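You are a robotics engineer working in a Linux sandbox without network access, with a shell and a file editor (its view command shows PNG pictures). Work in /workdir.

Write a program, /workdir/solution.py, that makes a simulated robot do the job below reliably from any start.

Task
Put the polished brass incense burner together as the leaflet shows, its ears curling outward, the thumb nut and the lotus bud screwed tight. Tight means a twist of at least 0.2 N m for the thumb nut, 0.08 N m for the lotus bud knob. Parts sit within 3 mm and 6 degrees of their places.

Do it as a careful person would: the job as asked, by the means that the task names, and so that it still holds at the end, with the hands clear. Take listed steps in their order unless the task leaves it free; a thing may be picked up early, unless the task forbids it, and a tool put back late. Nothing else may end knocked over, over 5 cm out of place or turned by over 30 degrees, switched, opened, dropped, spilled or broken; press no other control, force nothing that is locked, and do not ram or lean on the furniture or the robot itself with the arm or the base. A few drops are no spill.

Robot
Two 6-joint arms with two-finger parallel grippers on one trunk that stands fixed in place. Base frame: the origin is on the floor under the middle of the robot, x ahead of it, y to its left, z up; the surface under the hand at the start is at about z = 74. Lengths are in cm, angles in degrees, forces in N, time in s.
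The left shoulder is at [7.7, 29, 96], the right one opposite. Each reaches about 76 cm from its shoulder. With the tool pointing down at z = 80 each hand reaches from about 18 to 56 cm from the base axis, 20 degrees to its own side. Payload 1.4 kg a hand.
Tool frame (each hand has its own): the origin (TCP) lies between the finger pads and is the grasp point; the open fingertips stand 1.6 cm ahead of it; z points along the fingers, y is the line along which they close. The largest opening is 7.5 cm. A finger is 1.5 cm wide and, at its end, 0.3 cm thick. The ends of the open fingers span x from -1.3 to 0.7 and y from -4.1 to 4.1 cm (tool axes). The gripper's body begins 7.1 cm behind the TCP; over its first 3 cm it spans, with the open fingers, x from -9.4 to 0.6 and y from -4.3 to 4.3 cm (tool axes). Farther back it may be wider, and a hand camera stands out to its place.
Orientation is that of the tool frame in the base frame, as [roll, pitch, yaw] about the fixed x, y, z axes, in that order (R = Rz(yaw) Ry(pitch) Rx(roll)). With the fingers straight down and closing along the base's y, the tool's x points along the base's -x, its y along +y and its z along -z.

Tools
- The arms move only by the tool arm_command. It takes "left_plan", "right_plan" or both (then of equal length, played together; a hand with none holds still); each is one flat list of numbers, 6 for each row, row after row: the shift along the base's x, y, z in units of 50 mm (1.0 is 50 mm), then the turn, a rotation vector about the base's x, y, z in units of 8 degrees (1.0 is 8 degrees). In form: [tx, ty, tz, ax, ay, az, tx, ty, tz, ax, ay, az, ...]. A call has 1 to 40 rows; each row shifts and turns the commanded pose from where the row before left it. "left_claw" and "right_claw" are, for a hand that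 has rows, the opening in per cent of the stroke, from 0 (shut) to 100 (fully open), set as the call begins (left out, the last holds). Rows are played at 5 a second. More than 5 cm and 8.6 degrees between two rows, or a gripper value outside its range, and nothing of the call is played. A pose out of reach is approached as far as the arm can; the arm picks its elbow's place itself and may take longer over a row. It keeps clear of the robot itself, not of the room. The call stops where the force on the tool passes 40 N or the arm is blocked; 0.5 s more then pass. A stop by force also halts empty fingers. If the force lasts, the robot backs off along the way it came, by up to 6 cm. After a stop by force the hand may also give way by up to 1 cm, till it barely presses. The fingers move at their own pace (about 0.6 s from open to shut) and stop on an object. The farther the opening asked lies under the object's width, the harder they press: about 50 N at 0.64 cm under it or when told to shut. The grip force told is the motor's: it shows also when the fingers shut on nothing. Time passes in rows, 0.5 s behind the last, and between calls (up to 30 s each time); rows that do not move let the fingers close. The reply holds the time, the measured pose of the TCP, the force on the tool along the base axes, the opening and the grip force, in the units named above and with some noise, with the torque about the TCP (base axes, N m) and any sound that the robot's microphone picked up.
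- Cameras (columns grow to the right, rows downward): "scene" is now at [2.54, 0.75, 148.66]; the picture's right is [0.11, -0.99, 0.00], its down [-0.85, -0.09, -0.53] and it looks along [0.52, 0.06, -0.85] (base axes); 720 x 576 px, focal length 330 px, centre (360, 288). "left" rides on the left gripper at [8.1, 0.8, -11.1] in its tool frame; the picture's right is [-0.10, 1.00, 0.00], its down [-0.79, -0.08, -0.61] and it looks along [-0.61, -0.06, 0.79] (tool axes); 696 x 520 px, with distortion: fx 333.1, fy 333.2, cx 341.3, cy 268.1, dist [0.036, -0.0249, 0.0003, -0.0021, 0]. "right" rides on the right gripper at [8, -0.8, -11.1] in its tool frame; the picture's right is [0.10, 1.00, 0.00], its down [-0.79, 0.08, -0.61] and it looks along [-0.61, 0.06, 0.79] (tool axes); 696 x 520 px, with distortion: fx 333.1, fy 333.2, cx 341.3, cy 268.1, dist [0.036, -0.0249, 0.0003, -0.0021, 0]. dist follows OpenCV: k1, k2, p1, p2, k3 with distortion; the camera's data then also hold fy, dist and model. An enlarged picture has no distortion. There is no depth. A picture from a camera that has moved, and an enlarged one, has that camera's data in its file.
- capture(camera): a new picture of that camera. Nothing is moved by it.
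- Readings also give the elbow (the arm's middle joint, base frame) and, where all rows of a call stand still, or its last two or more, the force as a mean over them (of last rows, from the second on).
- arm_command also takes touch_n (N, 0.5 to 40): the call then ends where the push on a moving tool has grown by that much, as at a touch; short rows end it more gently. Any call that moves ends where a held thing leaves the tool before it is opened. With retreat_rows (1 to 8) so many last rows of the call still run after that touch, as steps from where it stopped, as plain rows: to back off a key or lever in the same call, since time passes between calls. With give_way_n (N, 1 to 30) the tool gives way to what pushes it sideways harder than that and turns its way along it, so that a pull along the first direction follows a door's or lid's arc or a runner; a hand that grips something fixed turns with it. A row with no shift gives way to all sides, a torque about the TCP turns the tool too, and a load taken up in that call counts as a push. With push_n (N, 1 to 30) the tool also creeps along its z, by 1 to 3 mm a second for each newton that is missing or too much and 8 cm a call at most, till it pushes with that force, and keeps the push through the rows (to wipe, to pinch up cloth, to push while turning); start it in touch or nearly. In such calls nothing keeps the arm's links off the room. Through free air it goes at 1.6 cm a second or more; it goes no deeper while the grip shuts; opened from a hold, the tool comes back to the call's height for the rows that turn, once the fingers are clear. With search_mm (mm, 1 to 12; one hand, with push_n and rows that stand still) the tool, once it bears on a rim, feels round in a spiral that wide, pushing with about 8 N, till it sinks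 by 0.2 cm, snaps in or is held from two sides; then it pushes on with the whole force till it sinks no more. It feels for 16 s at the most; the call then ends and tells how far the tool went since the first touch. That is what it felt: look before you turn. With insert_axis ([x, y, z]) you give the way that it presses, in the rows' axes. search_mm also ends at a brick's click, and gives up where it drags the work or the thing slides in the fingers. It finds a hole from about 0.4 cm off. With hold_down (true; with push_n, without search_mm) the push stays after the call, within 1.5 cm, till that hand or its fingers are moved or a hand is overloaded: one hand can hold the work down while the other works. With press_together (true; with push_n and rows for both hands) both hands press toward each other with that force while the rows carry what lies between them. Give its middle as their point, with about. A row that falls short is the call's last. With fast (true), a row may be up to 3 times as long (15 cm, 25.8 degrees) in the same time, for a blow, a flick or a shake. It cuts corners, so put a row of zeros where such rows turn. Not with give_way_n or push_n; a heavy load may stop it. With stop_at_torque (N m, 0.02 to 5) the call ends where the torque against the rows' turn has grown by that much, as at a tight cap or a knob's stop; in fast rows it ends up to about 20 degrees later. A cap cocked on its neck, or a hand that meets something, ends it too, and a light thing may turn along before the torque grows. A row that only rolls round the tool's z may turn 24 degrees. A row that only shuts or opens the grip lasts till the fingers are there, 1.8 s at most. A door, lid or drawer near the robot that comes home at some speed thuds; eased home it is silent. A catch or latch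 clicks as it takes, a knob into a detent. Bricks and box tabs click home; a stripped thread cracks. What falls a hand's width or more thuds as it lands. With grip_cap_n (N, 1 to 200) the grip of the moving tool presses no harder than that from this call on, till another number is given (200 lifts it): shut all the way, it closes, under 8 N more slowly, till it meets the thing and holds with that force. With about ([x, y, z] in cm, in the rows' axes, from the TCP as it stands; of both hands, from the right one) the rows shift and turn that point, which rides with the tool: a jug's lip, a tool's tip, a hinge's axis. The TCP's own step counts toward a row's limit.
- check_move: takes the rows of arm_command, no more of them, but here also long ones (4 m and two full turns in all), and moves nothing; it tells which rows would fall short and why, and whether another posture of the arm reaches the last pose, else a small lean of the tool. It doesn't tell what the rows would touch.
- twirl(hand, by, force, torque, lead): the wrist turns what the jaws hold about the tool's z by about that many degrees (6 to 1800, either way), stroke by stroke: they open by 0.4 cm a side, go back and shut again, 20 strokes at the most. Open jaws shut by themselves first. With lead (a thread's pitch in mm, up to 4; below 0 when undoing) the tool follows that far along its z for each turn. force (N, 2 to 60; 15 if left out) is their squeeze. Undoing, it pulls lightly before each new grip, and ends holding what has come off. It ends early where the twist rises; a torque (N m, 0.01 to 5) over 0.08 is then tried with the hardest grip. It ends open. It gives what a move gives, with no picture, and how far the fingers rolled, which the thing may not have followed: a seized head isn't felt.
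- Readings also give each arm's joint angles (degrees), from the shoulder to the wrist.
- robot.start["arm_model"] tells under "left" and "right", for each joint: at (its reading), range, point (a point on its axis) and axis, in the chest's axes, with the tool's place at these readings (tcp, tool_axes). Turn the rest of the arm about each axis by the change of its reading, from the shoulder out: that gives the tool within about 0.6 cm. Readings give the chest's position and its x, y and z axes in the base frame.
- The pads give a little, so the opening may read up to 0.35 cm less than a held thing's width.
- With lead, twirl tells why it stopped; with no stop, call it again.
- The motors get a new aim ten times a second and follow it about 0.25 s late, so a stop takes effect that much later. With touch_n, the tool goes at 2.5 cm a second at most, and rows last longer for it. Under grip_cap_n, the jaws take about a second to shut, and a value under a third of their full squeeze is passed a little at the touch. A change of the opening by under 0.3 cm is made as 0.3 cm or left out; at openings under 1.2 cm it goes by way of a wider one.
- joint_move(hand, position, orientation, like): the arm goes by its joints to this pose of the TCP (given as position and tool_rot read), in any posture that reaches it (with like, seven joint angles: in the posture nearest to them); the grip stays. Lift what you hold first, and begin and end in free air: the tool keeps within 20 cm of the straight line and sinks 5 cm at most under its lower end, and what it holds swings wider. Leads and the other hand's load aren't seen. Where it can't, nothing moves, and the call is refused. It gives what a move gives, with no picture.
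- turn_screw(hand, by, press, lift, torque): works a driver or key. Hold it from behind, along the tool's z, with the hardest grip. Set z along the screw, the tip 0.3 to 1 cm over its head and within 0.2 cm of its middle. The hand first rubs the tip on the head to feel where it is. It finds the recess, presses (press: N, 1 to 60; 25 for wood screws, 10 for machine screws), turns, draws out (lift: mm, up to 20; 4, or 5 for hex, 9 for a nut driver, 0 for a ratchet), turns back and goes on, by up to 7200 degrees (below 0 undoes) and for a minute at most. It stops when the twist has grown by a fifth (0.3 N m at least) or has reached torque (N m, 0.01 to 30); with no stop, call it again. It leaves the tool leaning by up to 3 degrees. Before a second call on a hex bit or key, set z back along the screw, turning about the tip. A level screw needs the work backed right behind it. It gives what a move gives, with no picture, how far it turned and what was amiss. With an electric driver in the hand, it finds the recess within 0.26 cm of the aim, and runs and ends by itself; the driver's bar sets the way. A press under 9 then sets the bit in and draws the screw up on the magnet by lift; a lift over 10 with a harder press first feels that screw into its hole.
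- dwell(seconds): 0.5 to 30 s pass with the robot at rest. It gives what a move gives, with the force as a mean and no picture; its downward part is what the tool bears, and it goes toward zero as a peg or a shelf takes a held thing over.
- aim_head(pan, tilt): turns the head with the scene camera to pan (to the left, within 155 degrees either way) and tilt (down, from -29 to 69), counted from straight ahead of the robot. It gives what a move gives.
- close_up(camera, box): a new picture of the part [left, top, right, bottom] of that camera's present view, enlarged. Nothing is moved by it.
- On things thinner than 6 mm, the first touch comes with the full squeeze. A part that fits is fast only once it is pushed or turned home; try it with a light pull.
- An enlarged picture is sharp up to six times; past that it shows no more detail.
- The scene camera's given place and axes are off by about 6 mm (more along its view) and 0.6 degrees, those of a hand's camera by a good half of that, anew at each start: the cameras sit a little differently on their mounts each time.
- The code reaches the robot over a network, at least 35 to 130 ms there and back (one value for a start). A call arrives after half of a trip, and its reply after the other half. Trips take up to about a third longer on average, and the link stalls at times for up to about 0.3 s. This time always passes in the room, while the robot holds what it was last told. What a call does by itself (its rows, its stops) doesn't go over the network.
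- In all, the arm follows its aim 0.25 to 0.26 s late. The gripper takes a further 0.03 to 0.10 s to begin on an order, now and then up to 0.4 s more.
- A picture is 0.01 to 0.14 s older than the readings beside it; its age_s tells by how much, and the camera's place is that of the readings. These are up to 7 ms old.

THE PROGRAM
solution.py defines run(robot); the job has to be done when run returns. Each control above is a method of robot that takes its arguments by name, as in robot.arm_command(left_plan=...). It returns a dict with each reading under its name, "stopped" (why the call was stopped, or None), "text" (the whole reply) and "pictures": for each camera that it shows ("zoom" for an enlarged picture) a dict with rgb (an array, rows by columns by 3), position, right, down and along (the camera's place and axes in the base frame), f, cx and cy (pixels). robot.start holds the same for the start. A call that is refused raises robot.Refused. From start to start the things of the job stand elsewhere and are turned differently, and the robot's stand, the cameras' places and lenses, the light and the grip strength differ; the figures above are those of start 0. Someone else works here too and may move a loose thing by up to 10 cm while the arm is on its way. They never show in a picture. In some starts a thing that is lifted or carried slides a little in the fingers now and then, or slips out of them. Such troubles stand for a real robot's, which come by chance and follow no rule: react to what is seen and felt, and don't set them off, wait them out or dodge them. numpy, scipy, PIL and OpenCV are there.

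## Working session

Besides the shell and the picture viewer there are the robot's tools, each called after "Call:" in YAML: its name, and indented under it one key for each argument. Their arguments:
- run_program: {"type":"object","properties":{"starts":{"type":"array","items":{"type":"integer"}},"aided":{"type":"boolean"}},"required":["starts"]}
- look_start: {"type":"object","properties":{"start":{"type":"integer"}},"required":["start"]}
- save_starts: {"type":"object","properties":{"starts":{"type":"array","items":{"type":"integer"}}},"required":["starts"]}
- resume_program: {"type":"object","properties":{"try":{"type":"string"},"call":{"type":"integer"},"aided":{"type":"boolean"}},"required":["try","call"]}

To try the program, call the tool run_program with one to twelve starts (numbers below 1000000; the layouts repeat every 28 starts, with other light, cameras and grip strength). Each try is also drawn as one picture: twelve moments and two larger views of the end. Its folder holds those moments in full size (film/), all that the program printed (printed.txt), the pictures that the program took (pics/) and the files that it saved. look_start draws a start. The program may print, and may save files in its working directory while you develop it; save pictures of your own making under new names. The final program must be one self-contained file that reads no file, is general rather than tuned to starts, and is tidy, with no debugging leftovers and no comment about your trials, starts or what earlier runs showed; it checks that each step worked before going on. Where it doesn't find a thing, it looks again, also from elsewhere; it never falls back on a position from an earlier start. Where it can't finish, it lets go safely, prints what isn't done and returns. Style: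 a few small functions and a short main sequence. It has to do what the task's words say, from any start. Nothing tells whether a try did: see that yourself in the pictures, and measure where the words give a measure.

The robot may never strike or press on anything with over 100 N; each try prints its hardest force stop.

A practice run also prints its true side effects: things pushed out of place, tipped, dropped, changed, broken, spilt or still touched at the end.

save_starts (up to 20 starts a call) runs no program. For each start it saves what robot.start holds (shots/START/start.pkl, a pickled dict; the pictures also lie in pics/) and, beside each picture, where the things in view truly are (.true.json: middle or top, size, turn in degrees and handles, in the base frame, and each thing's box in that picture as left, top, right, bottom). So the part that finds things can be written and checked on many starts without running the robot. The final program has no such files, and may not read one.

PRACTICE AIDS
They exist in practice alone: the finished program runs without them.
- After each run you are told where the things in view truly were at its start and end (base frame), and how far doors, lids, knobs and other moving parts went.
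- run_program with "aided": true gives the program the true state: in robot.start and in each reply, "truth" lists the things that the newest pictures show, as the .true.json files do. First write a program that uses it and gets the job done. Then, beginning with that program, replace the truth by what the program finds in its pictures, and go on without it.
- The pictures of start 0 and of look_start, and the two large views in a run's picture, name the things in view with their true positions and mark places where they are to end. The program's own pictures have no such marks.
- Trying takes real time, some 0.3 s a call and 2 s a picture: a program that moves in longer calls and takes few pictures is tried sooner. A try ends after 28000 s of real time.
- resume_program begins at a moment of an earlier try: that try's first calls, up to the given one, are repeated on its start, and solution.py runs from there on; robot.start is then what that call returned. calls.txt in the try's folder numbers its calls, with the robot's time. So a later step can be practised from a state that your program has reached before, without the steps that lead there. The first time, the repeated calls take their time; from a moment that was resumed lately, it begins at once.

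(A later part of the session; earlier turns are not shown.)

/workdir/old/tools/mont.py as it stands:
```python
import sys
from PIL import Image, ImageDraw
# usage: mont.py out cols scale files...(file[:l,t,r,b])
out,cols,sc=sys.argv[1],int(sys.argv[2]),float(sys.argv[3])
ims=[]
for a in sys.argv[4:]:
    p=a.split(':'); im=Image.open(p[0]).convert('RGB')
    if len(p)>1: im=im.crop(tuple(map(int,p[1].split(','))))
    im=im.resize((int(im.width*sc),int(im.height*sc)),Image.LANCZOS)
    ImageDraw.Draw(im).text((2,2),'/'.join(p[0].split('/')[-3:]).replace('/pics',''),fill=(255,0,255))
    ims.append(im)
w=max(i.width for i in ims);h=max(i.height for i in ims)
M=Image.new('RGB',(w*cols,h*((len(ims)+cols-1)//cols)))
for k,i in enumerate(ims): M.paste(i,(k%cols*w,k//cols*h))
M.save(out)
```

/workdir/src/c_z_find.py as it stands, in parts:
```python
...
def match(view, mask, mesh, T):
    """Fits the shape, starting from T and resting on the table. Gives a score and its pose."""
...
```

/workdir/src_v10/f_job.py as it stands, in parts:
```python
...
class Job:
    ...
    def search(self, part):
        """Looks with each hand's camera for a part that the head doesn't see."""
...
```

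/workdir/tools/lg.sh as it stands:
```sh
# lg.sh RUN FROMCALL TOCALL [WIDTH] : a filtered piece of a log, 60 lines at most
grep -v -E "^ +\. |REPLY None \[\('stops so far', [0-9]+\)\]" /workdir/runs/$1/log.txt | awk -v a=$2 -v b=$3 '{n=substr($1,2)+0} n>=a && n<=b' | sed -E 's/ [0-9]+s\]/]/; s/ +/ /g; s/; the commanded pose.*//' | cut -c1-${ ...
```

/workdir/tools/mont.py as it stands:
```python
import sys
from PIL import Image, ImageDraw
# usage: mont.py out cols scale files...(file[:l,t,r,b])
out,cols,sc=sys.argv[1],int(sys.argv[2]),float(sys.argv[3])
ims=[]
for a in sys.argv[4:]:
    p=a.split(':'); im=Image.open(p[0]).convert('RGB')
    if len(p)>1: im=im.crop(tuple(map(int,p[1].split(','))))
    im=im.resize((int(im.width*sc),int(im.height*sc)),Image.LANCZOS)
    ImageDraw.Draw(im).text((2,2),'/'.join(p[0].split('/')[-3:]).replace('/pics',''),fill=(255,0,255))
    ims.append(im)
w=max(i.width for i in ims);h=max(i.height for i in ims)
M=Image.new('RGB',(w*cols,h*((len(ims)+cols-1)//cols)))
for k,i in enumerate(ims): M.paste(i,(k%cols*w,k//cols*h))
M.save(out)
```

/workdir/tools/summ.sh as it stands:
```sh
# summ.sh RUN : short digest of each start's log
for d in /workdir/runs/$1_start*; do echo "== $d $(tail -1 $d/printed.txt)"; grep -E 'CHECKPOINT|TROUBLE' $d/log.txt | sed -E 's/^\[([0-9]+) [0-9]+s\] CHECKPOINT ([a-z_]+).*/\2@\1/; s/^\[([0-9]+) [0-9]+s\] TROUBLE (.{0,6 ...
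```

Call:
run_program:
  starts: [58,60,70,63,62,64,65,67,69,57]

```text
start 58: the program ran to its end; ended at 1742 s after 601 calls; force stops 0; side effects: none; picture: runs/049_start58/film.png
truly, at the start (base frame, cm): brass plinth middle [52.8, 5.9, 79.0], turned -101.0 degrees; burner stem middle [37.3, 29.4, 76.4], turned 116.0 degrees; burner bowl middle [55.1, 31.6, 78.1], turned -93.0 degrees; burner ear middle [57.2, -10.1, 78.3], turned 90.0 degrees; burner ear middle [57.2, -19.9, 78.3], turned -90.0 degrees; pierced burner lid middle [47.0, -11.0, 77.6], turned -90.0 degrees; thumb nut middle [46.5, -32.4, 75.5], turned -25.0 degrees; lotus bud knob middle [44.6, -20.4, 76.1], turned 137.0 degrees; long red lacquer board middle [51.1, 31.8, 74.4], turned -93.0 degrees; square red lacquer board middle [51.0, -15.0, 75.3], turned -90.0 degrees
truly, at the end (base frame, cm): brass plinth middle [27.4, -7.7, 79.0], turned -63.0 degrees; burner stem middle [27.4, -7.7, 78.2], turned 117.0 degrees; burner bowl middle [27.4, -7.7, 83.5], turned 115.0 degrees; burner ear middle [23.9, -0.3, 86.6], turned 115.0 degrees; burner ear middle [30.9, -15.1, 86.6], turned -65.0 degrees; pierced burner lid middle [27.4, -7.6, 88.9], turned -159.0 degrees; thumb nut middle [27.4, -7.7, 84.1], turned -85.0 degrees; lotus bud knob middle [27.4, -7.6, 92.9], turned -89.0 degrees; long red lacquer board middle [51.1, 31.8, 74.4], turned -93.0 degrees; square red lacquer board middle [50.9, -14.9, 75.3], turned -90.0 degrees
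Trying again: the right arm was stopped in row 8 (right hand): the held thing left the tool; the commanded pose is now the measured one.
Trying again: the right arm was stopped in row 8 (right hand): the held thing left the tool; the commanded pose is now the measured one.
The incense burner is put together.

start 60: the program ran to its end; ended at 2311 s after 657 calls; force stops 0; side effects: none; picture: runs/049_start60/film.png
truly, at the start (base frame, cm): brass plinth middle [51.9, 15.0, 79.0], turned -76.0 degrees; burner stem middle [41.4, 39.0, 76.8], turned -12.0 degrees; burner bowl middle [56.0, 37.3, 78.1], turned -91.0 degrees; burner ear middle [58.1, -5.4, 78.3], turned 86.0 degrees; burner ear middle [57.4, -15.2, 78.3], turned -94.0 degrees; pierced burner lid middle [45.5, -7.6, 77.6], turned -159.0 degrees; thumb nut middle [51.1, -18.2, 76.3], turned 178.0 degrees; lotus bud knob middle [42.4, -19.2, 76.1], turned -33.0 degrees; long red lacquer board middle [52.0, 37.4, 74.4], turned -91.0 degrees; square red lacquer board middle [51.6, -9.8, 75.3], turned -94.0 degrees; incense burner leaflet middle [75.5, 17.6, 87.3], turned -90.0 degrees
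truly, at the end (base frame, cm): brass plinth middle [26.9, -8.8, 79.0], turned -65.0 degrees; burner stem middle [26.9, -8.8, 78.2], turned -65.0 degrees; burner bowl middle [27.0, -8.8, 83.5], turned 113.0 degrees; burner ear middle [14.1, 3.8, 74.3], turned -100.0 degrees; burner ear middle [57.3, -14.8, 78.3], turned -93.0 degrees; pierced burner lid middle [45.3, -7.5, 77.6], turned -158.0 degrees; thumb nut middle [26.9, -8.8, 84.1], turned -21.0 degrees; lotus bud knob middle [38.1, -29.8, 75.4], turned 109.0 degrees; long red lacquer board middle [52.0, 37.4, 74.4], turned -91.0 degrees
Trying again: the right arm was stopped in row 15 (right hand): the held thing left the tool; the commanded pose is now the measured one.
Trying again: the right arm was stopped in row 9 (right hand): the held thing left the tool; the commanded pose is now the measured one.
Trying again: the left arm was stopped in row 6 (left hand): the held thing left the tool; the commanded pose is now the measured one.
Trying again: the first ear is not seen where it should be.
Trying again: the first ear is not seen where it should be.
Trying again: the first ear is not seen where it should be.
Trying again: the first ear is not seen where it should be.
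Trying again: the first ear is not seen where it should be.
Trying again: the first ear is not seen where it should be.
Trying again: the first ear is not seen where it should be.
Trying again: the first ear is not seen where it should be.
Trying again: the first ear is not seen where it should be.
Trying again: the first ear is not seen where it should be.
Trying again: the first ear is not seen where it should be.
Not in place: first ear, second ear, lid, lotus bud.

start 70: the program ran to its end; ended at 1545 s after 513 calls; force stops 0; side effects: none; picture: runs/049_start70/film.png
truly, at the start (base frame, cm): brass plinth middle [51.9, -3.6, 79.0], turned -92.0 degrees; burner stem middle [40.5, 25.7, 76.8], turned 73.0 degrees; burner bowl middle [54.1, 23.9, 78.1], turned -94.0 degrees; burner ear middle [57.2, -20.1, 78.3], turned 90.0 degrees; burner ear middle [57.2, -29.9, 78.3], turned -90.0 degrees; pierced burner lid middle [40.0, -23.1, 77.5], turned -69.0 degrees; thumb nut middle [53.5, -22.2, 76.3], turned 66.0 degrees; lotus bud knob middle [50.6, -27.7, 76.1], turned -172.0 degrees; long red lacquer board middle [50.4, 22.0, 74.4], turned -85.0 degrees; square red lacquer board middle [51.0, -25.0, 75.3], turned -90.0 degrees
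truly, at the end (base frame, cm): brass plinth middle [27.9, -8.8, 79.0], turned -63.0 degrees; burner stem middle [28.0, -8.8, 78.2], turned 116.0 degrees; burner bowl middle [27.9, -8.7, 83.5], turned -65.0 degrees; burner ear middle [24.4, -1.4, 86.6], turned 115.0 degrees; burner ear middle [31.4, -16.1, 86.6], turned -65.0 degrees; pierced burner lid middle [28.0, -8.8, 88.9], turned -126.0 degrees; lotus bud knob middle [28.0, -8.8, 92.9], turned -146.0 degrees; square red lacquer board middle [51.0, -24.9, 75.3], turned -90.0 degrees; long red lacquer board middle [50.4, 22.0, 74.4], turned -85.0 degrees
The incense burner is put together.

start 63: the program ran to its end; ended at 1656 s after 583 calls; force stops 0; side effects: none; picture: runs/049_start63/film.png
truly, at the start (base frame, cm): brass plinth middle [51.9, 15.0, 79.0], turned -78.0 degrees; burner stem middle [43.4, 41.5, 76.8], turned 32.0 degrees; burner bowl middle [64.3, 44.4, 77.8], turned -167.0 degrees; burner ear middle [59.4, -6.0, 78.3], turned 89.0 degrees; burner ear middle [59.3, -15.8, 78.3], turned -91.0 degrees; pierced burner lid middle [49.2, -6.8, 77.6], turned -91.0 degrees; thumb nut middle [54.0, -17.6, 76.3], turned -47.0 degrees; lotus bud knob middle [47.9, -16.2, 76.1], turned -125.0 degrees; long red lacquer board middle [51.7, 37.8, 74.4], turned -88.0 degrees
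truly, at the end (base frame, cm): brass plinth middle [29.4, -7.3, 79.0], turned -64.0 degrees; burner stem middle [29.4, -7.2, 78.2], turned -65.0 degrees; burner bowl middle [29.4, -7.3, 83.5], turned 116.0 degrees; burner ear middle [25.8, 0.0, 86.6], turned 116.0 degrees; burner ear middle [32.9, -14.7, 86.6], turned -64.0 degrees; pierced burner lid middle [29.4, -7.3, 88.9], turned 125.0 degrees; thumb nut middle [29.4, -7.3, 84.1], turned -55.0 degrees; lotus bud knob middle [29.4, -7.3, 92.9], turned -76.0 degrees; long red lacquer board middle [51.7, 37.8, 74.4], turned -88.0 degrees
Trying again: the right arm falls short of where it should go.
Trying again: the thumb nut is not in the fingers.
Trying again: the thumb nut is not in the fingers.
The incense burner is put together.

start 62: the program ran to its end; ended at 1417 s after 491 calls; force stops 0; side effects: none; picture: runs/049_start62/film.png
truly, at the start (base frame, cm): brass plinth middle [51.2, 2.9, 79.0], turned -80.0 degrees; burner stem middle [42.1, 22.7, 76.8], turned -162.0 degrees; burner bowl middle [61.4, 28.6, 78.1], turned 1.0 degrees; burner ear middle [57.2, -20.1, 78.3], turned 90.0 degrees; burner ear middle [57.2, -29.9, 78.3], turned -90.0 degrees; pierced burner lid middle [43.0, -22.7, 77.6], turned -87.0 degrees; thumb nut middle [50.5, -32.5, 76.3], turned -90.0 degrees; lotus bud knob middle [46.0, -35.0, 76.1], turned 168.0 degrees; long red lacquer board middle [52.2, 23.7, 74.4], turned -88.0 degrees; square red lacquer board middle [51.0, -25.0, 75.3], turned -90.0 degrees
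truly, at the end (base frame, cm): brass plinth middle [28.6, -7.6, 79.0], turned -64.0 degrees; burner stem middle [28.6, -7.6, 78.2], turned 116.0 degrees; burner bowl middle [28.6, -7.6, 83.5], turned -67.0 degrees; burner ear middle [25.4, -0.1, 86.6], turned 113.0 degrees; burner ear middle [31.9, -15.1, 86.6], turned -67.0 degrees; pierced burner lid middle [28.6, -7.6, 88.9], turned -151.0 degrees; thumb nut middle [28.6, -7.6, 84.1], turned 121.0 degrees; lotus bud knob middle [28.6, -7.6, 92.9], turned 91.0 degrees; square red lacquer board middle [50.8, -24.9, 75.3], turned -89.0 degrees; long red lacquer board middle [52.2, 23.7, 74.4], turned -88.0 degrees
The incense burner is put together.

start 64: the program ran to its end; ended at 1471 s after 516 calls; force stops 0; side effects: none; picture: runs/049_start64/film.png
truly, at the start (base frame, cm): brass plinth middle [52.5, 2.8, 79.0], turned -111.0 degrees; burner stem middle [40.5, 32.6, 76.8], turned -5.0 degrees; burner bowl middle [54.2, 34.3, 78.1], turned 9.0 degrees; burner ear middle [57.4, -14.7, 78.3], turned 92.0 degrees; burner ear middle [57.7, -24.6, 78.3], turned -88.0 degrees; pierced burner lid middle [41.7, -14.7, 77.6], turned 151.0 degrees; thumb nut middle [45.5, -28.3, 76.3], turned -33.0 degrees; lotus bud knob middle [51.7, -20.7, 76.2], turned 86.0 degrees; long red lacquer board middle [49.3, 26.7, 74.4], turned -81.0 degrees; square red lacquer board middle [51.3, -19.8, 75.3], turned -88.0 degrees
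truly, at the end (base frame, cm): brass plinth middle [27.8, -7.8, 79.0], turned -62.0 degrees; burner stem middle [27.8, -7.8, 78.2], turned -62.0 degrees; burner bowl middle [27.8, -7.8, 83.5], turned -64.0 degrees; burner ear middle [24.2, -0.5, 86.6], turned 116.0 degrees; burner ear middle [31.4, -15.1, 86.6], turned -64.0 degrees; pierced burner lid middle [27.7, -7.8, 88.9], turned 47.0 degrees; thumb nut middle [27.8, -7.8, 84.1], turned 81.0 degrees; lotus bud knob middle [27.7, -7.8, 92.9], turned 178.0 degrees; long red lacquer board middle [49.3, 26.7, 74.4], turned -81.0 degrees; square red lacquer board middle [51.2, -19.8, 75.3], turned -88.0 degrees
Trying again: the lotus bud is not where it was.
The incense burner is put together.

start 65: the program ran to its end; ended at 2050 s after 703 calls; force stops 1, the hardest at 40 N; side effects: none; picture: runs/049_start65/film.png
truly, at the start (base frame, cm): brass plinth middle [53.6, 8.9, 79.0], turned -93.0 degrees; burner stem middle [41.7, 32.5, 76.8], turned -135.0 degrees; burner bowl middle [59.0, 26.7, 78.1], turned -87.0 degrees; burner ear middle [57.2, -10.1, 78.3], turned 90.0 degrees; burner ear middle [57.2, -19.9, 78.3], turned -90.0 degrees; pierced burner lid middle [42.2, -11.5, 77.6], turned -34.0 degrees; thumb nut middle [50.8, -21.1, 76.3], turned 180.0 degrees; lotus bud knob middle [53.4, -13.8, 76.1], turned -7.0 degrees; long red lacquer board middle [52.0, 32.5, 74.4], turned -90.0 degrees
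truly, at the end (base frame, cm): brass plinth middle [27.4, -8.9, 79.0], turned -64.0 degrees; burner stem middle [27.4, -8.9, 78.2], turned 117.0 degrees; burner bowl middle [27.4, -9.0, 83.5], turned -67.0 degrees; burner ear middle [24.3, -1.4, 86.6], turned 113.0 degrees; burner ear middle [30.6, -16.5, 86.6], turned -67.0 degrees; pierced burner lid middle [27.5, -9.0, 88.9], turned 175.0 degrees; thumb nut middle [27.4, -8.9, 84.1], turned 7.0 degrees; lotus bud knob middle [27.5, -9.0, 92.9], turned 2.0 degrees; long red lacquer board middle [52.0, 32.5, 74.4], turned -90.0 degrees; square red lacquer board middle [46.3, -17.5, 76.0], turned -77.0 degrees
Trying again: the right arm was stopped in row 9 (right hand): the force on the tool passed its limit at 40 N (the readings are from after the stop); the commanded pose is now the measured one.
Trying again: the left arm was stopped in row 10 (left hand): the held thing left the tool; the commanded pose is now the measured one.
Trying again: the right arm was stopped in row 5 (right hand): the held thing left the tool; the commanded pose is now the measured one.
Trying again: the right arm was stopped in row 12 (right hand): the held thing left the tool; the commanded pose is now the measured one.
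Trying again: the right arm was stopped in row 20 (right hand): the held thing left the tool; the commanded pose is now the measured one.
The incense burner is put together.

start 67: the program ran to its end; ended at 1570 s after 535 calls; force stops 0; side effects: none; picture: runs/049_start67/film.png
truly, at the start (base frame, cm): brass plinth middle [53.9, 2.4, 79.0], turned -82.0 degrees; burner stem middle [41.5, 33.7, 76.8], turned -73.0 degrees; burner bowl middle [55.8, 31.0, 78.1], turned -85.0 degrees; burner ear middle [57.2, -15.1, 78.3], turned 90.0 degrees; burner ear middle [57.2, -24.9, 78.3], turned -90.0 degrees; pierced burner lid middle [47.0, -16.0, 77.6], turned -90.0 degrees; thumb nut middle [51.9, -29.8, 76.3], turned -55.0 degrees; lotus bud knob middle [44.1, -24.2, 76.1], turned -13.0 degrees; square red lacquer board middle [51.0, -20.0, 75.3], turned -90.0 degrees; long red lacquer board middle [51.2, 28.8, 74.4], turned -98.0 degrees
truly, at the end (base frame, cm): brass plinth middle [27.9, -8.8, 79.0], turned -66.0 degrees; burner stem middle [28.0, -8.8, 78.2], turned -66.0 degrees; burner bowl middle [27.9, -8.8, 83.5], turned -67.0 degrees; burner ear middle [24.7, -1.2, 86.6], turned 113.0 degrees; burner ear middle [31.2, -16.3, 86.6], turned -67.0 degrees; pierced burner lid middle [28.0, -8.7, 88.9], turned 141.0 degrees; thumb nut middle [27.9, -8.8, 84.1], turned -47.0 degrees; lotus bud knob middle [28.0, -8.7, 92.9], turned -155.0 degrees; long red lacquer board middle [51.2, 28.8, 74.4], turned -98.0 degrees; square red lacquer board middle [51.0, -20.0, 75.3], turned -90.0 degrees
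Trying again: the left arm was stopped in row 25 (left hand): the arm was blocked; the commanded pose is now the measured one.
Trying again: the lotus bud is not where it was.
The incense burner is put together.

start 69: the program ran to its end; ended at 1330 s after 465 calls; force stops 0; side effects: none; picture: runs/049_start69/film.png
truly, at the start (base frame, cm): brass plinth middle [53.3, 14.8, 79.0], turned -67.0 degrees; burner stem middle [35.0, 37.1, 76.0], turned -56.0 degrees; burner bowl middle [55.0, 44.7, 78.1], turned 29.0 degrees; burner ear middle [57.2, -5.1, 78.3], turned 90.0 degrees; burner ear middle [57.2, -14.9, 78.3], turned -90.0 degrees; pierced burner lid middle [49.2, -4.9, 77.6], turned -157.0 degrees; thumb nut middle [51.6, -16.4, 76.3], turned -138.0 degrees; lotus bud knob middle [44.2, -17.5, 76.8], turned -90.0 degrees; long red lacquer board middle [52.5, 39.0, 74.4], turned -91.0 degrees; square red lacquer board middle [51.0, -10.0, 75.3], turned -90.0 degrees
truly, at the end (base frame, cm): brass plinth middle [26.5, -9.3, 79.0], turned -65.0 degrees; burner stem middle [26.6, -9.3, 78.2], turned -66.0 degrees; burner bowl middle [26.5, -9.4, 83.5], turned -66.0 degrees; burner ear middle [23.2, -1.9, 86.6], turned 114.0 degrees; burner ear middle [29.8, -16.8, 86.6], turned -66.0 degrees; pierced burner lid middle [26.5, -9.3, 88.9], turned 109.0 degrees; thumb nut middle [26.5, -9.3, 84.1], turned -125.0 degrees; lotus bud knob middle [26.5, -9.3, 92.9], turned -71.0 degrees; long red lacquer board middle [52.5, 39.0, 74.4], turned -91.0 degrees
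The incense burner is put together.

start 57: the program ran to its end; ended at 1584 s after 552 calls; force stops 0; side effects: none; picture: runs/049_start57/film.png
truly, at the start (base frame, cm): brass plinth middle [53.5, 15.9, 79.0], turned -62.0 degrees; burner stem middle [37.9, 34.5, 76.8], turned 35.0 degrees; burner bowl middle [53.7, 47.5, 78.1], turned 81.0 degrees; burner ear middle [57.2, -5.1, 78.3], turned 90.0 degrees; burner ear middle [57.2, -14.9, 78.3], turned -90.0 degrees; pierced burner lid middle [45.1, -4.5, 77.6], turned 76.0 degrees; thumb nut middle [50.5, -17.5, 76.3], turned -90.0 degrees; lotus bud knob middle [42.0, -13.9, 76.1], turned -122.0 degrees; long red lacquer board middle [49.2, 38.0, 74.4], turned -93.0 degrees; square red lacquer board middle [51.0, -10.0, 75.3], turned -90.0 degrees
truly, at the end (base frame, cm): brass plinth middle [29.2, -8.2, 79.0], turned -63.0 degrees; burner stem middle [29.2, -8.2, 78.2], turned -63.0 degrees; burner bowl middle [29.2, -8.2, 83.5], turned -68.0 degrees; burner ear middle [26.1, -0.7, 86.6], turned 112.0 degrees; burner ear middle [32.3, -15.8, 86.6], turned -68.0 degrees; pierced burner lid middle [29.2, -8.4, 88.9], turned -42.0 degrees; thumb nut middle [29.2, -8.2, 84.1], turned -85.0 degrees; lotus bud knob middle [29.2, -8.4, 92.9], turned 87.0 degrees; long red lacquer board middle [49.2, 38.0, 74.4], turned -93.0 degrees
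Trying again: the left arm is held up on its way.
Trying again: the lotus bud is not where it was.
Trying again: the thumb nut is not in the fingers.
The incense burner is put together.
```

```bash
cd /workdir; sh tools/summ.sh 049 | cut -c1-700; ls runs/049_start60 | grep -v "^d0\|^d1" | tr '\n' ' '; ls runs/049_start60/film | tr '\n' ' '
```

```text
== /workdir/runs/049_start57 The incense burner is put together.
survey@9 plinth@32 stem@65 bowl@98 <<108 the left arm is held up on its way>> <<120 the lotus bud is not where it was>> <<147 the thumb nut is not in the fingers>> thumb_nut@290 first_ear@321 second_ear@355 lid@383 lotus_bud@548 
== /workdir/runs/049_start58 The incense burner is put together.
survey@9 plinth@32 stem@65 bowl@95 <<104 the right arm was stopped in row 8 (right hand): the held th>> <<157 the right arm was stopped in row 8 (right hand): the held th>> thumb_nut@350 first_ear@391 second_ear@437 lid@464 lotus_bud@597 
== /workdir/runs/049_start60 Not in place: first ear, second ear, lid, lotus bud.
survey@9 plinth@32 stem@69 bowl@162 <<189 the right arm was stopped in row 15 (right hand): the held t>> <<224 the right arm was stopped in row 9 (right hand): the held th>> thumb_nut@378 <<390 the left arm was stopped in row 6 (left hand): the held thin>> <<485 the first ear is not seen where it should be>> <<503 the first ear is not seen where it should be>> <<519 the first ear is not seen where it should be>> <<535 the first ear is not seen where it should be>> <<553 the first ear is not seen where it should be>> <<569 the first ear is not seen where it should be>> <<585 the first ear is not seen where it should be>> <<603 the first ear is not seen where it should be>> <<619 the first ear
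== /workdir/runs/049_start62 The incense burner is put together.
survey@9 plinth@34 stem@67 bowl@98 thumb_nut@266 first_ear@297 second_ear@326 lid@353 lotus_bud@487 
== /workdir/runs/049_start63 The incense burner is put together.
survey@9 plinth@32 stem@72 bowl@107 <<141 the right arm falls short of where it should go>> <<267 the thumb nut is not in the fingers>> <<302 the thumb nut is not in the fingers>> thumb_nut@353 first_ear@387 second_ear@419 lid@446 lotus_bud@579 
== /workdir/runs/049_start64 The incense burner is put together.
survey@9 plinth@32 stem@66 bowl@98 thumb_nut@269 first_ear@298 second_ear@327 lid@356 <<360 the lotus bud is not where it was>> lotus_bud@512 
== /workdir/runs/049_start65 The incense burner is put together.
survey@9 plinth@32 stem@73 bowl@106 <<130 the right arm was stopped in row 9 (right hand): the force o>> thumb_nut@292 first_ear@320 <<330 the left arm was stopped in row 10 (left hand): the held thi>> second_ear@405 lid@435 <<463 the right arm was stopped in row 5 (right hand): the held th>> <<498 the right arm was stopped in row 12 (right hand): the held t>> <<535 the right arm was stopped in row 20 (right hand): the held t>> lotus_bud@699 
== /workdir/runs/049_start67 The incense burner is put together.
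survey@10 <<21 the left arm was stopped in row 25 (left hand): the arm was >> plinth@54 stem@91 bowl@126 <<132 the lotus bud is not where it was>> thumb_nut@311 first_ear@340 second_ear@371 lid@399 lotus_bud@531 
== /workdir/runs/049_start69 The incense burner is put together.
survey@9 plinth@32 stem@67 bowl@99 thumb_nut@235 first_ear@267 second_ear@297 lid@328 lotus_bud@461 
== /workdir/runs/049_start70 The incense burner is put together.
survey@8 plinth@31 stem@65 bowl@95 thumb_nut@283 first_ear@313 second_ear@346 lid@375 lotus_bud@509 
calls.txt ck_bowl.pkl ck_plinth.pkl ck_stem.pkl ck_survey.pkl ck_thumb_nut.pkl film film.png log.txt pics printed.txt solution.py 00_0s.png 01_54s.png 02_116s.png 03_250s.png 04_404s.png 05_628s.png 06_857s.png 07_1060s.png 08_1284s.png 09_1718s.png 10_2016s.png 11_2311s.png 
```

View /workdir/runs/049_start65/film.png

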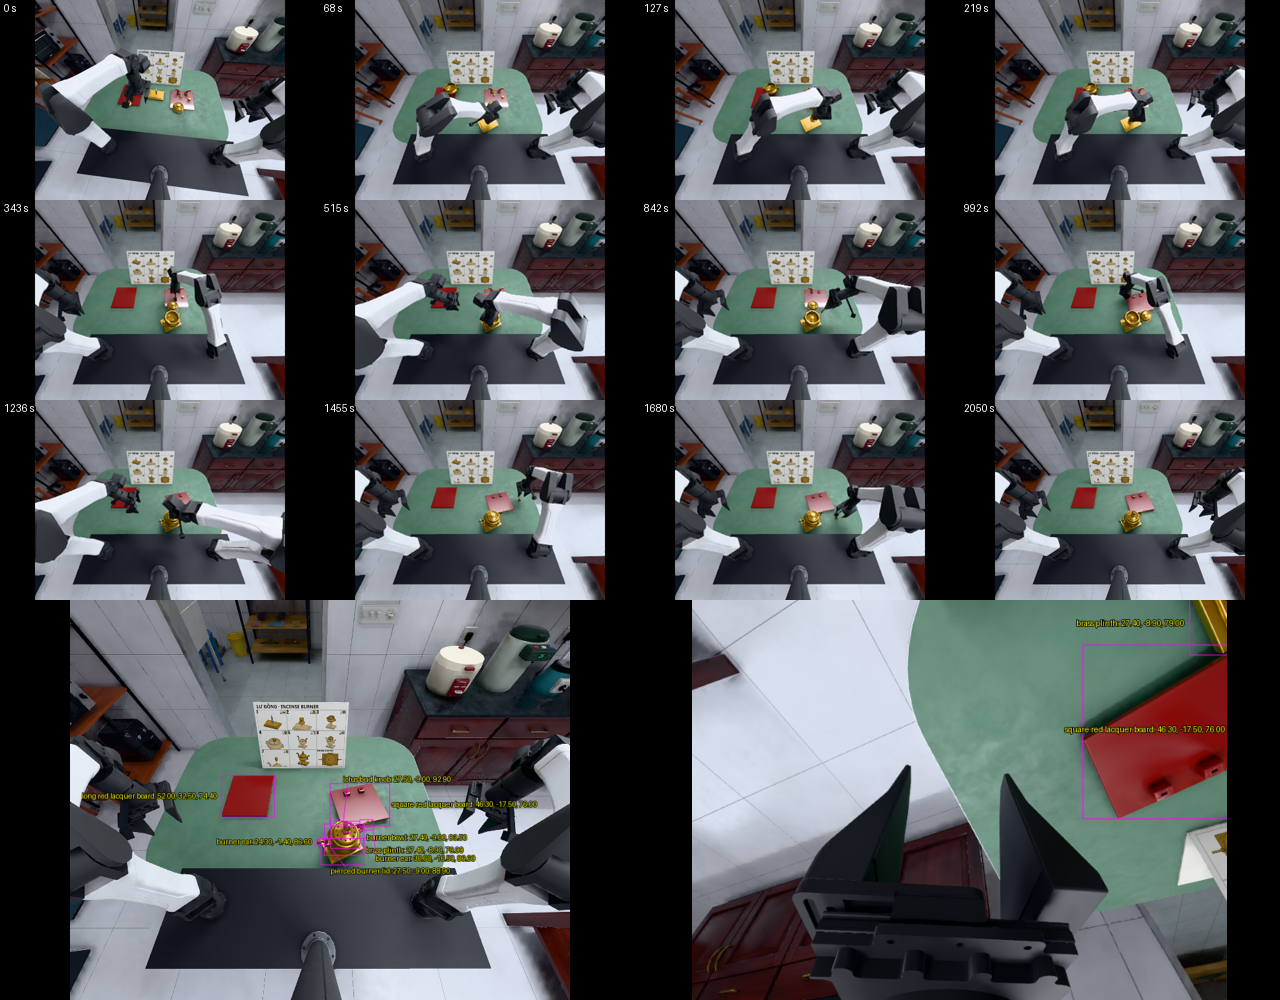

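```bash
cd /workdir; sh tools/lg.sh 049_start65 106 146 190 | head -32; echo; sh tools/lg.sh 049_start65 320 372 210 | head -30; sed -n '326,332p' runs/049_start65/calls.txt
```

```text
[106] observe [0.8 0.76] [0.81 0.75] jump [ 0.06 -0.14 -0.01 -0.19 -0.09 0.08] slid 
[106] confirm [ 0.08 -0.15 -0.13 0.19 0.55 -0.81] 
[106] CHECKPOINT bowl call 106
[106] plan lotus bud 0.37 right 2 use 0 [21 51 68 39 14 28] [ -1 34 100 26 1 2] [ 48. -30. 75.] [-1. 0. 0.1]
[110] look lotus bud 0.75 jump [ 0.35 -1.43 -0.34 0.75 -0.4 0.7 ] part [ 53.77 -13.55 75.7 ] [-0.99 0.11 -0.03] 0.008 
[110] plan lotus bud 0.4 right 2 use 0 [22 51 66 42 15 30] [ 2 34 98 28 3 5] [ 48. -30. 75.] [-1. 0. 0.1]
[112] look lotus bud 0.74 jump [ 0.08 0.22 0.12 -0.25 0.25 0.32] part [ 53.77 -13.55 75.72] [-0.99 0.11 -0.02] 0.01 
[114] grip lotus bud 2.58 51.1 [ 0.16 0.01 0.21 0.28 -0.31 -0.09]
[115] lift 2.58 [-0.04 -0.2 0.1 -0.14 -0. -0.09]
[117] sink 1.98 [-0.08 -0.12 1.9 0.25 0.02 0.04] 2.58
[118] sink 0.7 [-0.11 0.01 0.61 0.25 0.22 0.25] 2.58
[119] sink -0.59 [ 0.21 -0.06 -0.21 0.34 -0.58 0.08] 2.58
[120] sink -1.41 [ 0.35 0.04 -0.27 -0.02 -0.78 0.02] 2.58
[124] look lotus bud 0.81 jump [ 0.24 -0.56 0.63 -0.47 3.6 0.04] part [ 46.35 -29.93 75.24] [-1. 0.01 0. ] 0.017 
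[124] plan lotus bud 0.76 right 1 use 0 [ 3 28 121 -9 6 6] [-18 53 79 76 -25 40] [ 36. -30. 74.] [-0.1 0.1 1. ]
[127] look lotus bud 0.78 jump [ 0.51 -0.2 0.56 0.66 4.71 -0.21] part [ 46.49 -29.32 75.35] [-1. -0. 0.05] 0.013 
[127] plan lotus bud 0.76 right 1 use 0 [ 5 29 126 -20 8 5] [ 19 53 79 75 23 -30] [ 36. -30. 74.] [-0.1 -0.1 1. ]
[129] look lotus bud 0.68 jump [-0.18 0.17 -0.05 -0.03 -0.04 1.57] part [ 46.48 -29.39 75.29] [-1. -0.04 0.02] 0.027 
[130] REPLY stopped in row 9 (right hand): the force on the tool passed its limit at 40 N (the readings are from after the stop)
[130] TROUBLE the right arm was stopped in row 9 (right hand): the force on the tool passed its limit at 40 N (the readings are from after the stop)
[141] burner [-0.17 0.01 0. 0. 0. -0.65]
[141] survey 58 [('thumb ', [51.0, -21.0, 76.0, 1.0]), ('first ', [57.0, -19.0, 78.0, 1.0]), ('second', [58.0, -10.0, 78.0, 1.0]), ('lid', [42.0, -11.0, 78.0, 1.0]), ('lotus ', [46.0, -29.0,
[141] plan lotus bud 0.84 right 1 use 0 [ 7 27 126 -16 12 9] [-21 52 84 61 -36 58] [ 41. -30. 74.] [-0. 0.1 1. ]
[144] look lotus bud 0.67 jump [-0.77 0.47 0.29 -0.63 -2.27 -4.23] part [ 45.7 -28.87 75.69] [-1. 0.04 0. ] 0.028 
[144] plan lotus bud 0.99 right 1 use 0 [ 4 28 122 -11 7 5] [-21 57 75 71 -35 53] [ 41. -30. 74.] [-0. 0.1 1. ]
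[146] look lotus bud 0.73 jump [-0.04 0.25 0.02 0.35 0.02 -0.25] part [ 45.7 -28.87 75.68] [-1. 0.04 -0. ] 0.037 

[320] observe [0.72 0.75] [0.84 0.71] jump [-0.07 0.3 0.09 0.68 -0.37 0.36] slid 
[320] confirm [-0.05 0.04 0. 2.79 1.57 -1.15] 
[320] CHECKPOINT first_ear call 320
[320] plan second ear 0.79 left 0 use 0 [-29 63 56 7 19 -56] [-73 -6 135 9 -39 -96] [24. -3. 83.] [0. 0. 1.]
[324] look second ear 0.78 jump [ 0.18 -0.42 0.43 0.2 0.51 1.13] part [ 57.53 -10.08 77.89] [0.01 0.05 1. ] 0.013 
[324] plan second ear 0.79 left 0 use 0 [-28 63 57 5 21 -54] [-72 -6 138 5 -37 -94] [24. -3. 83.] [0. 0. 1.]
[326] look second ear 0.75 jump [ 0.08 -0.04 -0.03 0.1 0.17 -0.18] part [ 57.54 -10.08 77.89] [0.01 0.05 1. ] 0.013 
[328] grip second ear 2.2 51.1 [ 0.03 -0.05 0.14 -0.11 -0.13 -0.09]
[329] lift 2.15 [ 0.03 -1.2 -0.72 -0.75 0.54 0.2 ]
[330] REPLY stopped in row 10 (left hand): the held thing left the tool
[330] AGAIN the left arm was stopped in row 10 (left hand): the held thing left the tool
[330] TROUBLE the left arm was stopped in row 10 (left hand): the held thing left the tool
[341] burner [-0.04 0.12 -0.04 0.2 -0.29 -1.57]
[341] survey 51 [('second', [53.0, -8.0, 75.0, 0.01]), ('lid', [33.0, -21.0, 78.0, 1.0]), ('lotus ', [43.0, -33.0, 76.0, 0.0])]
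[341] plan second ear 0.7 right 1 use 2 [ 28 67 36 72 -11 -54] [ 39 65 40 64 -3 -11] [47. -4. 74.] [-0.6 0.8 0. ]
[344] look second ear 0.79 jump [ 0.57 -0.54 -0.97 2.7 -1.64 0.49] part [53.04 -7.54 74.79] [-0.95 0.31 -0. ] -1.0 
[344] plan second ear 0.68 right 1 use 2 [ 25 59 49 62 -21 -54] [ 38 52 63 47 -13 -29] [48. -3. 74.] [-0.9 0.5 0. ]
[346] look second ear 0.79 jump [ 0.16 0.13 0.28 -0.84 -0.05 -0.12] part [53.04 -7.54 74.79] [-0.95 0.3 -0. ] -1.0 
[350] grip second ear 2.15 50.9 [ 0.22 0.07 -0.21 0.49 -0.58 0.07]
[351] lift 2.15 [ 0.07 0.07 -0.23 0.02 -0.03 0.02]
[353] sink 2.01 [-0.08 0.04 2.08 0.06 0.14 0.13] 2.15
[354] sink 0.88 [-0.02 0.09 1.03 0.06 0.13 0.23] 2.15
[355] sink -0.17 [ 0.21 0.36 0.1 0.51 -0.47 0.14] 2.15
[356] sink -1.1 [ 0.26 0.46 -0.58 0.61 -0.5 0.14] 2.15
[357] sink -1.78 [ 0.51 0.66 -0.62 1.19 -0.97 0.23] 2.15
[361] look second ear 0.9 jump [ 0.07 -0.27 0.9 -3.56 2.62 0.89] part [46.45 0.6 74.37] [-0.88 0.48 0.01] -0.999 
[361] plan second ear 0.7 right 0 use 1 [ 43 64 44 73 13 -103] [ 44 93 0 167 -25 -174] [24. -2. 83.] [-0. -0. 1.]
[364] look second ear 0.83 jump [-0.08 0.1 0.94 1.08 -0.17 0.93] part [46.7 1.25 74.32] [-0.87 0.5 0.02] -1.0 
[364] plan second ear 0.7 right 0 use 1 [ 43 67 42 74 13 -102] [ 44 94 0 167 -25 -173] [24. -2. 83.] [-0. -0. 1.]
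[366] look second ear 0.89 jump [ 0.26 0.59 -0.32 -1.91 2.97 -0.02] part [46.67 1.22 74.25] [-0.87 0.49 -0.03] -0.999 
326 910.0 s close_up
327 913.7 s arm_command
328 915.6 s arm_command
329 919.8 s arm_command
330 922.6 s arm_command
331 924.4 s arm_command
332 928.2 s arm_command
```

```bash
cd /workdir; python3 - <<'E'
import glob,re
L=[]
for f in sorted(glob.glob('runs/0[34][0-9]_start*/log.txt')):
    ls=[l for l in open(f) if not l.startswith(' ')]
    for i,l in enumerate(ls[:-1]):
        m=re.match(r'\[(\d+) \d+s\] grip (first|second) ear (\S+) \S+ (.*)',l)
        if m and ' lift ' in ls[i+1]:
            look=[x for x in ls[:i] if ' look ' in x][-1]; z=re.search(r'part \[([^\]]*)\] \[([^\]]*)\]',look)
            if float(z.group(2).split()[2])>0.95 and float(z.group(1).split()[2])<80:
                side=[x for x in ls[:i] if ' plan ' in x][-1].split()[6]
                d=[float(x) for x in re.search(r'lift \S+ \[(.*)\]',ls[i+1]).group(1).split()]
                L.append((d[1]+d[2]+d[3]*0.3,f[5:17],m.group(1),side,m.group(3),d,m.group(4)))
L.sort(); print(len(L))
for x in L[:8]+L[len(L)//2:len(L)//2+1]+L[-4:]: print(*[round(v,2) if isinstance(v,float) else v for v in x])
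E
python3 tools/mont.py v/m.jpg 3 0.8 $(ls runs/049_start65/d*look_second_ear.jpg | head -2) $(ls runs/049_start65/d*look_first_ear.jpg | head -1)
```

```text
68
-2.15 049_start65/ 328 left 2.2 [0.03, -1.2, -0.72, -0.75, 0.54, 0.2] [ 0.03 -0.05  0.14 -0.11 -0.13 -0.09]
-0.98 037_start14/ 279 right 2.19 [0.05, -0.5, -0.62, 0.46, -0.08, 0.08] [ 0.05 -0.01  0.17  0.15 -0.11  0.12]
-0.77 047_start24/ 297 left 2.2 [-0.03, -0.62, -0.24, 0.3, 0.08, -0.09] [-0.01 -0.15  0.14 -0.28  0.01 -0.17]
-0.7 049_start62/ 274 left 2.22 [-0.04, -0.89, 0.2, -0.02, -0.0, 0.04] [-0.09  0.01  0.07  0.04  0.2  -0.12]
-0.65 049_start67/ 349 left 2.21 [-0.01, -0.54, -0.1, -0.04, 0.18, -0.34] [ 0.07 -0.02 -0.07 -0.1   0.15  0.15]
-0.63 049_start70/ 321 left 2.23 [0.09, -0.58, -0.06, 0.04, -0.05, -0.06] [-0.05 -0.03  0.1  -0.09 -0.03  0.03]
-0.6 037_start20/ 284 left 2.22 [-0.18, -0.51, -0.17, 0.26, -0.27, -0.07] [-0.01 -0.07  0.08 -0.03  0.02 -0.15]
-0.59 049_start64/ 306 left 2.21 [0.13, -0.23, -0.35, -0.05, 0.08, 0.07] [ 0.03 -0.04  0.26 -0.14 -0.35 -0.11]
-0.3 049_start60/ 388 left 2.21 [-0.12, -0.18, 0.0, -0.4, -0.11, -0.29] [-0.6  -0.05 -0.35 -0.79  0.72 -0.87]
0.3 049_start65/ 300 right 2.22 [0.03, -0.03, 0.39, -0.21, -0.02, 0.06] [-0.01  0.07  0.05  0.06 -0.1   0.07]
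0.3 048_start40/ 304 left 2.21 [0.04, 0.17, 0.13, -0.01, 0.28, 0.07] [ 0.12  0.02  0.09 -0.15 -0.21 -0.07]
0.35 037_start17/ 261 right 2.2 [-0.05, 0.08, 0.38, -0.36, -0.1, 0.11] [ 0.13  0.02 -0.    0.23 -0.22 -0.13]
0.51 030_start0/l 253 right 2.2 [-0.04, -0.49, 1.22, -0.73, -0.03, -0.24] [-0.04 -0.04  0.19  0.04 -0.07 -0.13]
```

View /workdir/v/m.jpg

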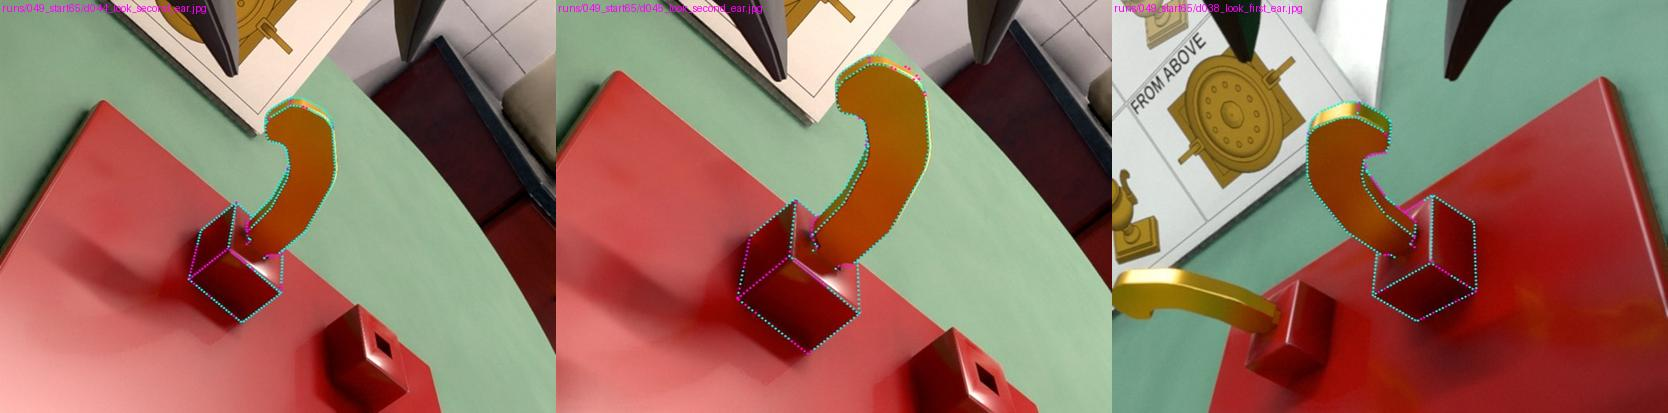

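```bash
cd /workdir; sh tools/lg.sh 049_start57 98 170 170 | grep -v "sink\|burner \[" | head -34; echo; sh tools/lg.sh 049_start64 356 380 170 | head -8; echo;  sh tools/lg.sh 049_start67 126 146 170 | head -10
```

```text
[98] observe [0.83 0.72] [0.75 0.78] jump [ 0.15 -0.18 0.04 0.1 -0.35 0. ] slid 
[98] confirm [ 0.04 0.02 -0.11 0.78 0.35 -0.04] 
[98] CHECKPOINT bowl call 98
[98] plan lotus bud 0.62 left 1 use 0 [-43 69 36 59 42 74] [-18 35 115 35 36 -73] [26. 10. 74.] [-0.1 -0.1 1. ]
[102] look lotus bud 0.76 jump [-0.43 0.52 -0.16 1.26 -1.03 1.8 ] part [ 41.01 -13.11 75.66] [0.51 0.86 0.04] -0.034 
[102] plan lotus bud 0.26 left 1 use 0 [-42 73 28 64 44 77] [-17 37 112 38 38 -71] [26. 10. 74.] [-0.1 -0.1 1. ]
[105] look lotus bud 0.62 jump [ 0.33 0.31 0.04 -0.02 -0. 1.33] part [ 41.14 -13.2 75.66] [0.57 0.82 0.04] -0.024 
[108] held up [-0.08 3.75 0.94 2.58 -6.17 -0.45] [-42.97 89.09 12. 86.92 42.22 83.45] [-3.2, 2.0, 13.9] [ 39.31 -14.47 76.42]
[108] TROUBLE the left arm is held up on its way
[117] survey 54 [('thumb ', None), ('first ', [56.0, -5.0, 78.0, 1.0]), ('second', [56.0, -14.0, 78.0, 1.0]), ('lid', [44.0, -3.0, 77.0, 1.0]), ('lotus ', [50.0, -17.0, 7
[117] plan lotus bud 0.78 right 2 use 0 [19 47 73 45 14 42] [13 44 80 58 28 94] [ 46. -23. 75.] [ 0.2 -1. 0.1]
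[120] look lotus bud 0.42 jump [ 0.24 0.73 -1.2 -0.49 -2.26 -4.28] part [ 49.82 -16.9 75.71] [ 0.79 -0.4 -0.47] -0.614 
[120] TROUBLE the lotus bud is not where it was
[132] survey 54 [('thumb ', [38.0, -13.0, 76.0, -0.03]), ('first ', [56.0, -5.0, 78.0, 1.0]), ('second', [56.0, -14.0, 78.0, 1.0]), ('lid', [44.0, -3.0, 77.0, 1.0]), ('lo
[132] plan thumb nut 0.16 right 2 use 0 [ 19 26 118 10 -27 -42] [ 9 29 112 8 4 8] [ 47. -25. 75.] [-1. 0. 0.1]
[136] look thumb nut 0.59 jump [-2. -3.01 4.67 -1.12 1.72 -6.81] part [ 38.19 -12.75 75.69] [-0.3 -0.78 0.55] 0.375 
[136] plan thumb nut 1.2 right 1 use 0 [ 19 42 101 17 -36 -36] [ 8 56 69 65 -1 1] [ 41. -25. 74.] [-0.1 0. 1. ]
[138] look thumb nut 0.71 jump [ 1.36 1.15 -1.67 -4.09 2.58 0.97] part [40.17 -9.75 75.67] [-0.31 -0.78 0.54] 0.376 
[138] plan thumb nut 1.2 right 1 use 0 [ 17 38 106 18 -37 -37] [ 6 45 89 59 -5 -1] [ 36. -25. 74.] [-0.1 0. 1. ]
[142] look thumb nut 0.79 jump [ 0.62 0.56 0.05 -3.3 1.2 -0.48] part [40.3 -9.71 75.78] [-0.16 -0.71 0.68] -0.287 
[146] grip thumb nut 0.0 39.1 [ 2.31 0.87 1.62 1.71 -5.6 1.01]
[147] no grip 0.0 38.8 [-0.2, -4.0, 15.9]
[147] TROUBLE the thumb nut is not in the fingers
[156] survey 53 [('thumb ', [49.0, -15.0, 76.0, 1.0]), ('first ', [56.0, -4.0, 78.0, 1.0]), ('second', [55.0, -13.0, 78.0, 0.99]), ('lid', [44.0, -2.0, 77.0, 1.0]), ('lot
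[156] plan thumb nut 0.69 right 0 use 0 [ 20 46 81 47 -8 -78] [ 47 10 115 49 -8 -90] [29. -8. 82.] [0. 0. 1.]
[159] look thumb nut 0.87 jump [-2.36 -0.65 -3.08 8.04 -4.42 6.65] part [ 48.69 -15.46 75.8 ] [-0. 0. 1.] -0.003 
[159] plan thumb nut 0.65 right 0 use 0 [ 22 52 60 67 -1 -84] [ 50 16 100 65 -2 -96] [29. -8. 82.] [0. 0. 1.]
[161] look thumb nut 0.85 jump [-0.04 0.15 -0.07 0.43 -0.08 -0.41] part [ 48.69 -15.46 75.8 ] [-0. 0. 1.] -0.002 
[161] plan thumb nut 0.65 right 0 use 0 [ 22 53 60 68 -1 -83] [ 50 16 100 65 -1 -96] [29. -8. 82.] [0. 0. 1.]
[163] look thumb nut 0.87 jump [-0.05 0.04 -0. -0.47 -0.12 0.31] part [ 48.69 -15.46 75.8 ] [-0.01 0. 1. ] -0.005 
[165] grip thumb nut 2.63 57.0 [-0.01 0.08 -0.13 0.02 0.12 0.03]
[166] lift 2.63 [-0.09 0.12 0.17 -0.1 -0.12 -0.19]

[356] observe [0.86 0.71] [0.79 0.71] jump [-0.1 0.11 -0.02 0.04 -0.01 0.12] slid 
[356] confirm [ 0.03 0.12 0.06 -0.52 -0.19 0.23] 
[356] CHECKPOINT lid call 356
[356] plan lotus bud 0.98 right 0 use 0 [ 53 60 49 73 0 -66] [ 53 10 90 82 0 -94] [28. -8. 91.] [0. 0. 1.]
[360] look lotus bud 0.17 jump [-1.47 -3.9 -1.13 -4.3 -1.12 -9.03] part [37.07 4.26 76. ] [-0.02 -0. 1. ] 0.017 
[360] TROUBLE the lotus bud is not where it was
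[369] burner [-0.2 0.14 -0.17 0.63 0.28 -0.84]
[369] survey 56 [('lotus ', [46.0, 1.0, 76.0, 1.0])]

[126] observe [0.78 0.74] [0.7 0.83] jump [-0.01 -0.24 -0.03 0.18 -0.45 0.07] slid 
[126] confirm [ 0.08 0.04 -0.06 0.87 0.17 0.17] 
[126] CHECKPOINT bowl call 126
[126] plan lotus bud 0.9 right 1 use 0 [ 14 27 118 0 20 25] [-20 48 97 59 -37 58] [ 36. -25. 74.] [-0. 0.1 1. ]
[130] look lotus bud 0.67 jump [-2.27 -0.9 -0.35 -0.69 -5.4 2.18] part [ 44.33 -23.05 75.76] [-0.97 0.23 0.02] -0.007 
[130] plan lotus bud 0.2 right 1 use 0 [ 15 31 109 9 21 28] [-15 60 71 82 -30 44] [ 36. -25. 74.] [-0.1 0.1 1. ]
[132] look lotus bud 0.56 jump [ 1.1 0.53 0.47 -0.42 -0.33 4.26] part [ 44.33 -23.01 75.79] [-1. 0.08 -0.04] 0.1 
[132] TROUBLE the lotus bud is not where it was
[143] burner [-0.02 -0.05 0. 0. 0. -0.82]
[143] survey 57 [('thumb ', [52.0, -29.0, 76.0, 1.0]), ('first ', [57.0, -23.0, 78.0, 1.0]), ('second', [57.0, -14.0, 78.0, 1.0]), ('lid', [47.0, -15.0, 77.0, 1.0]), ('lo
```

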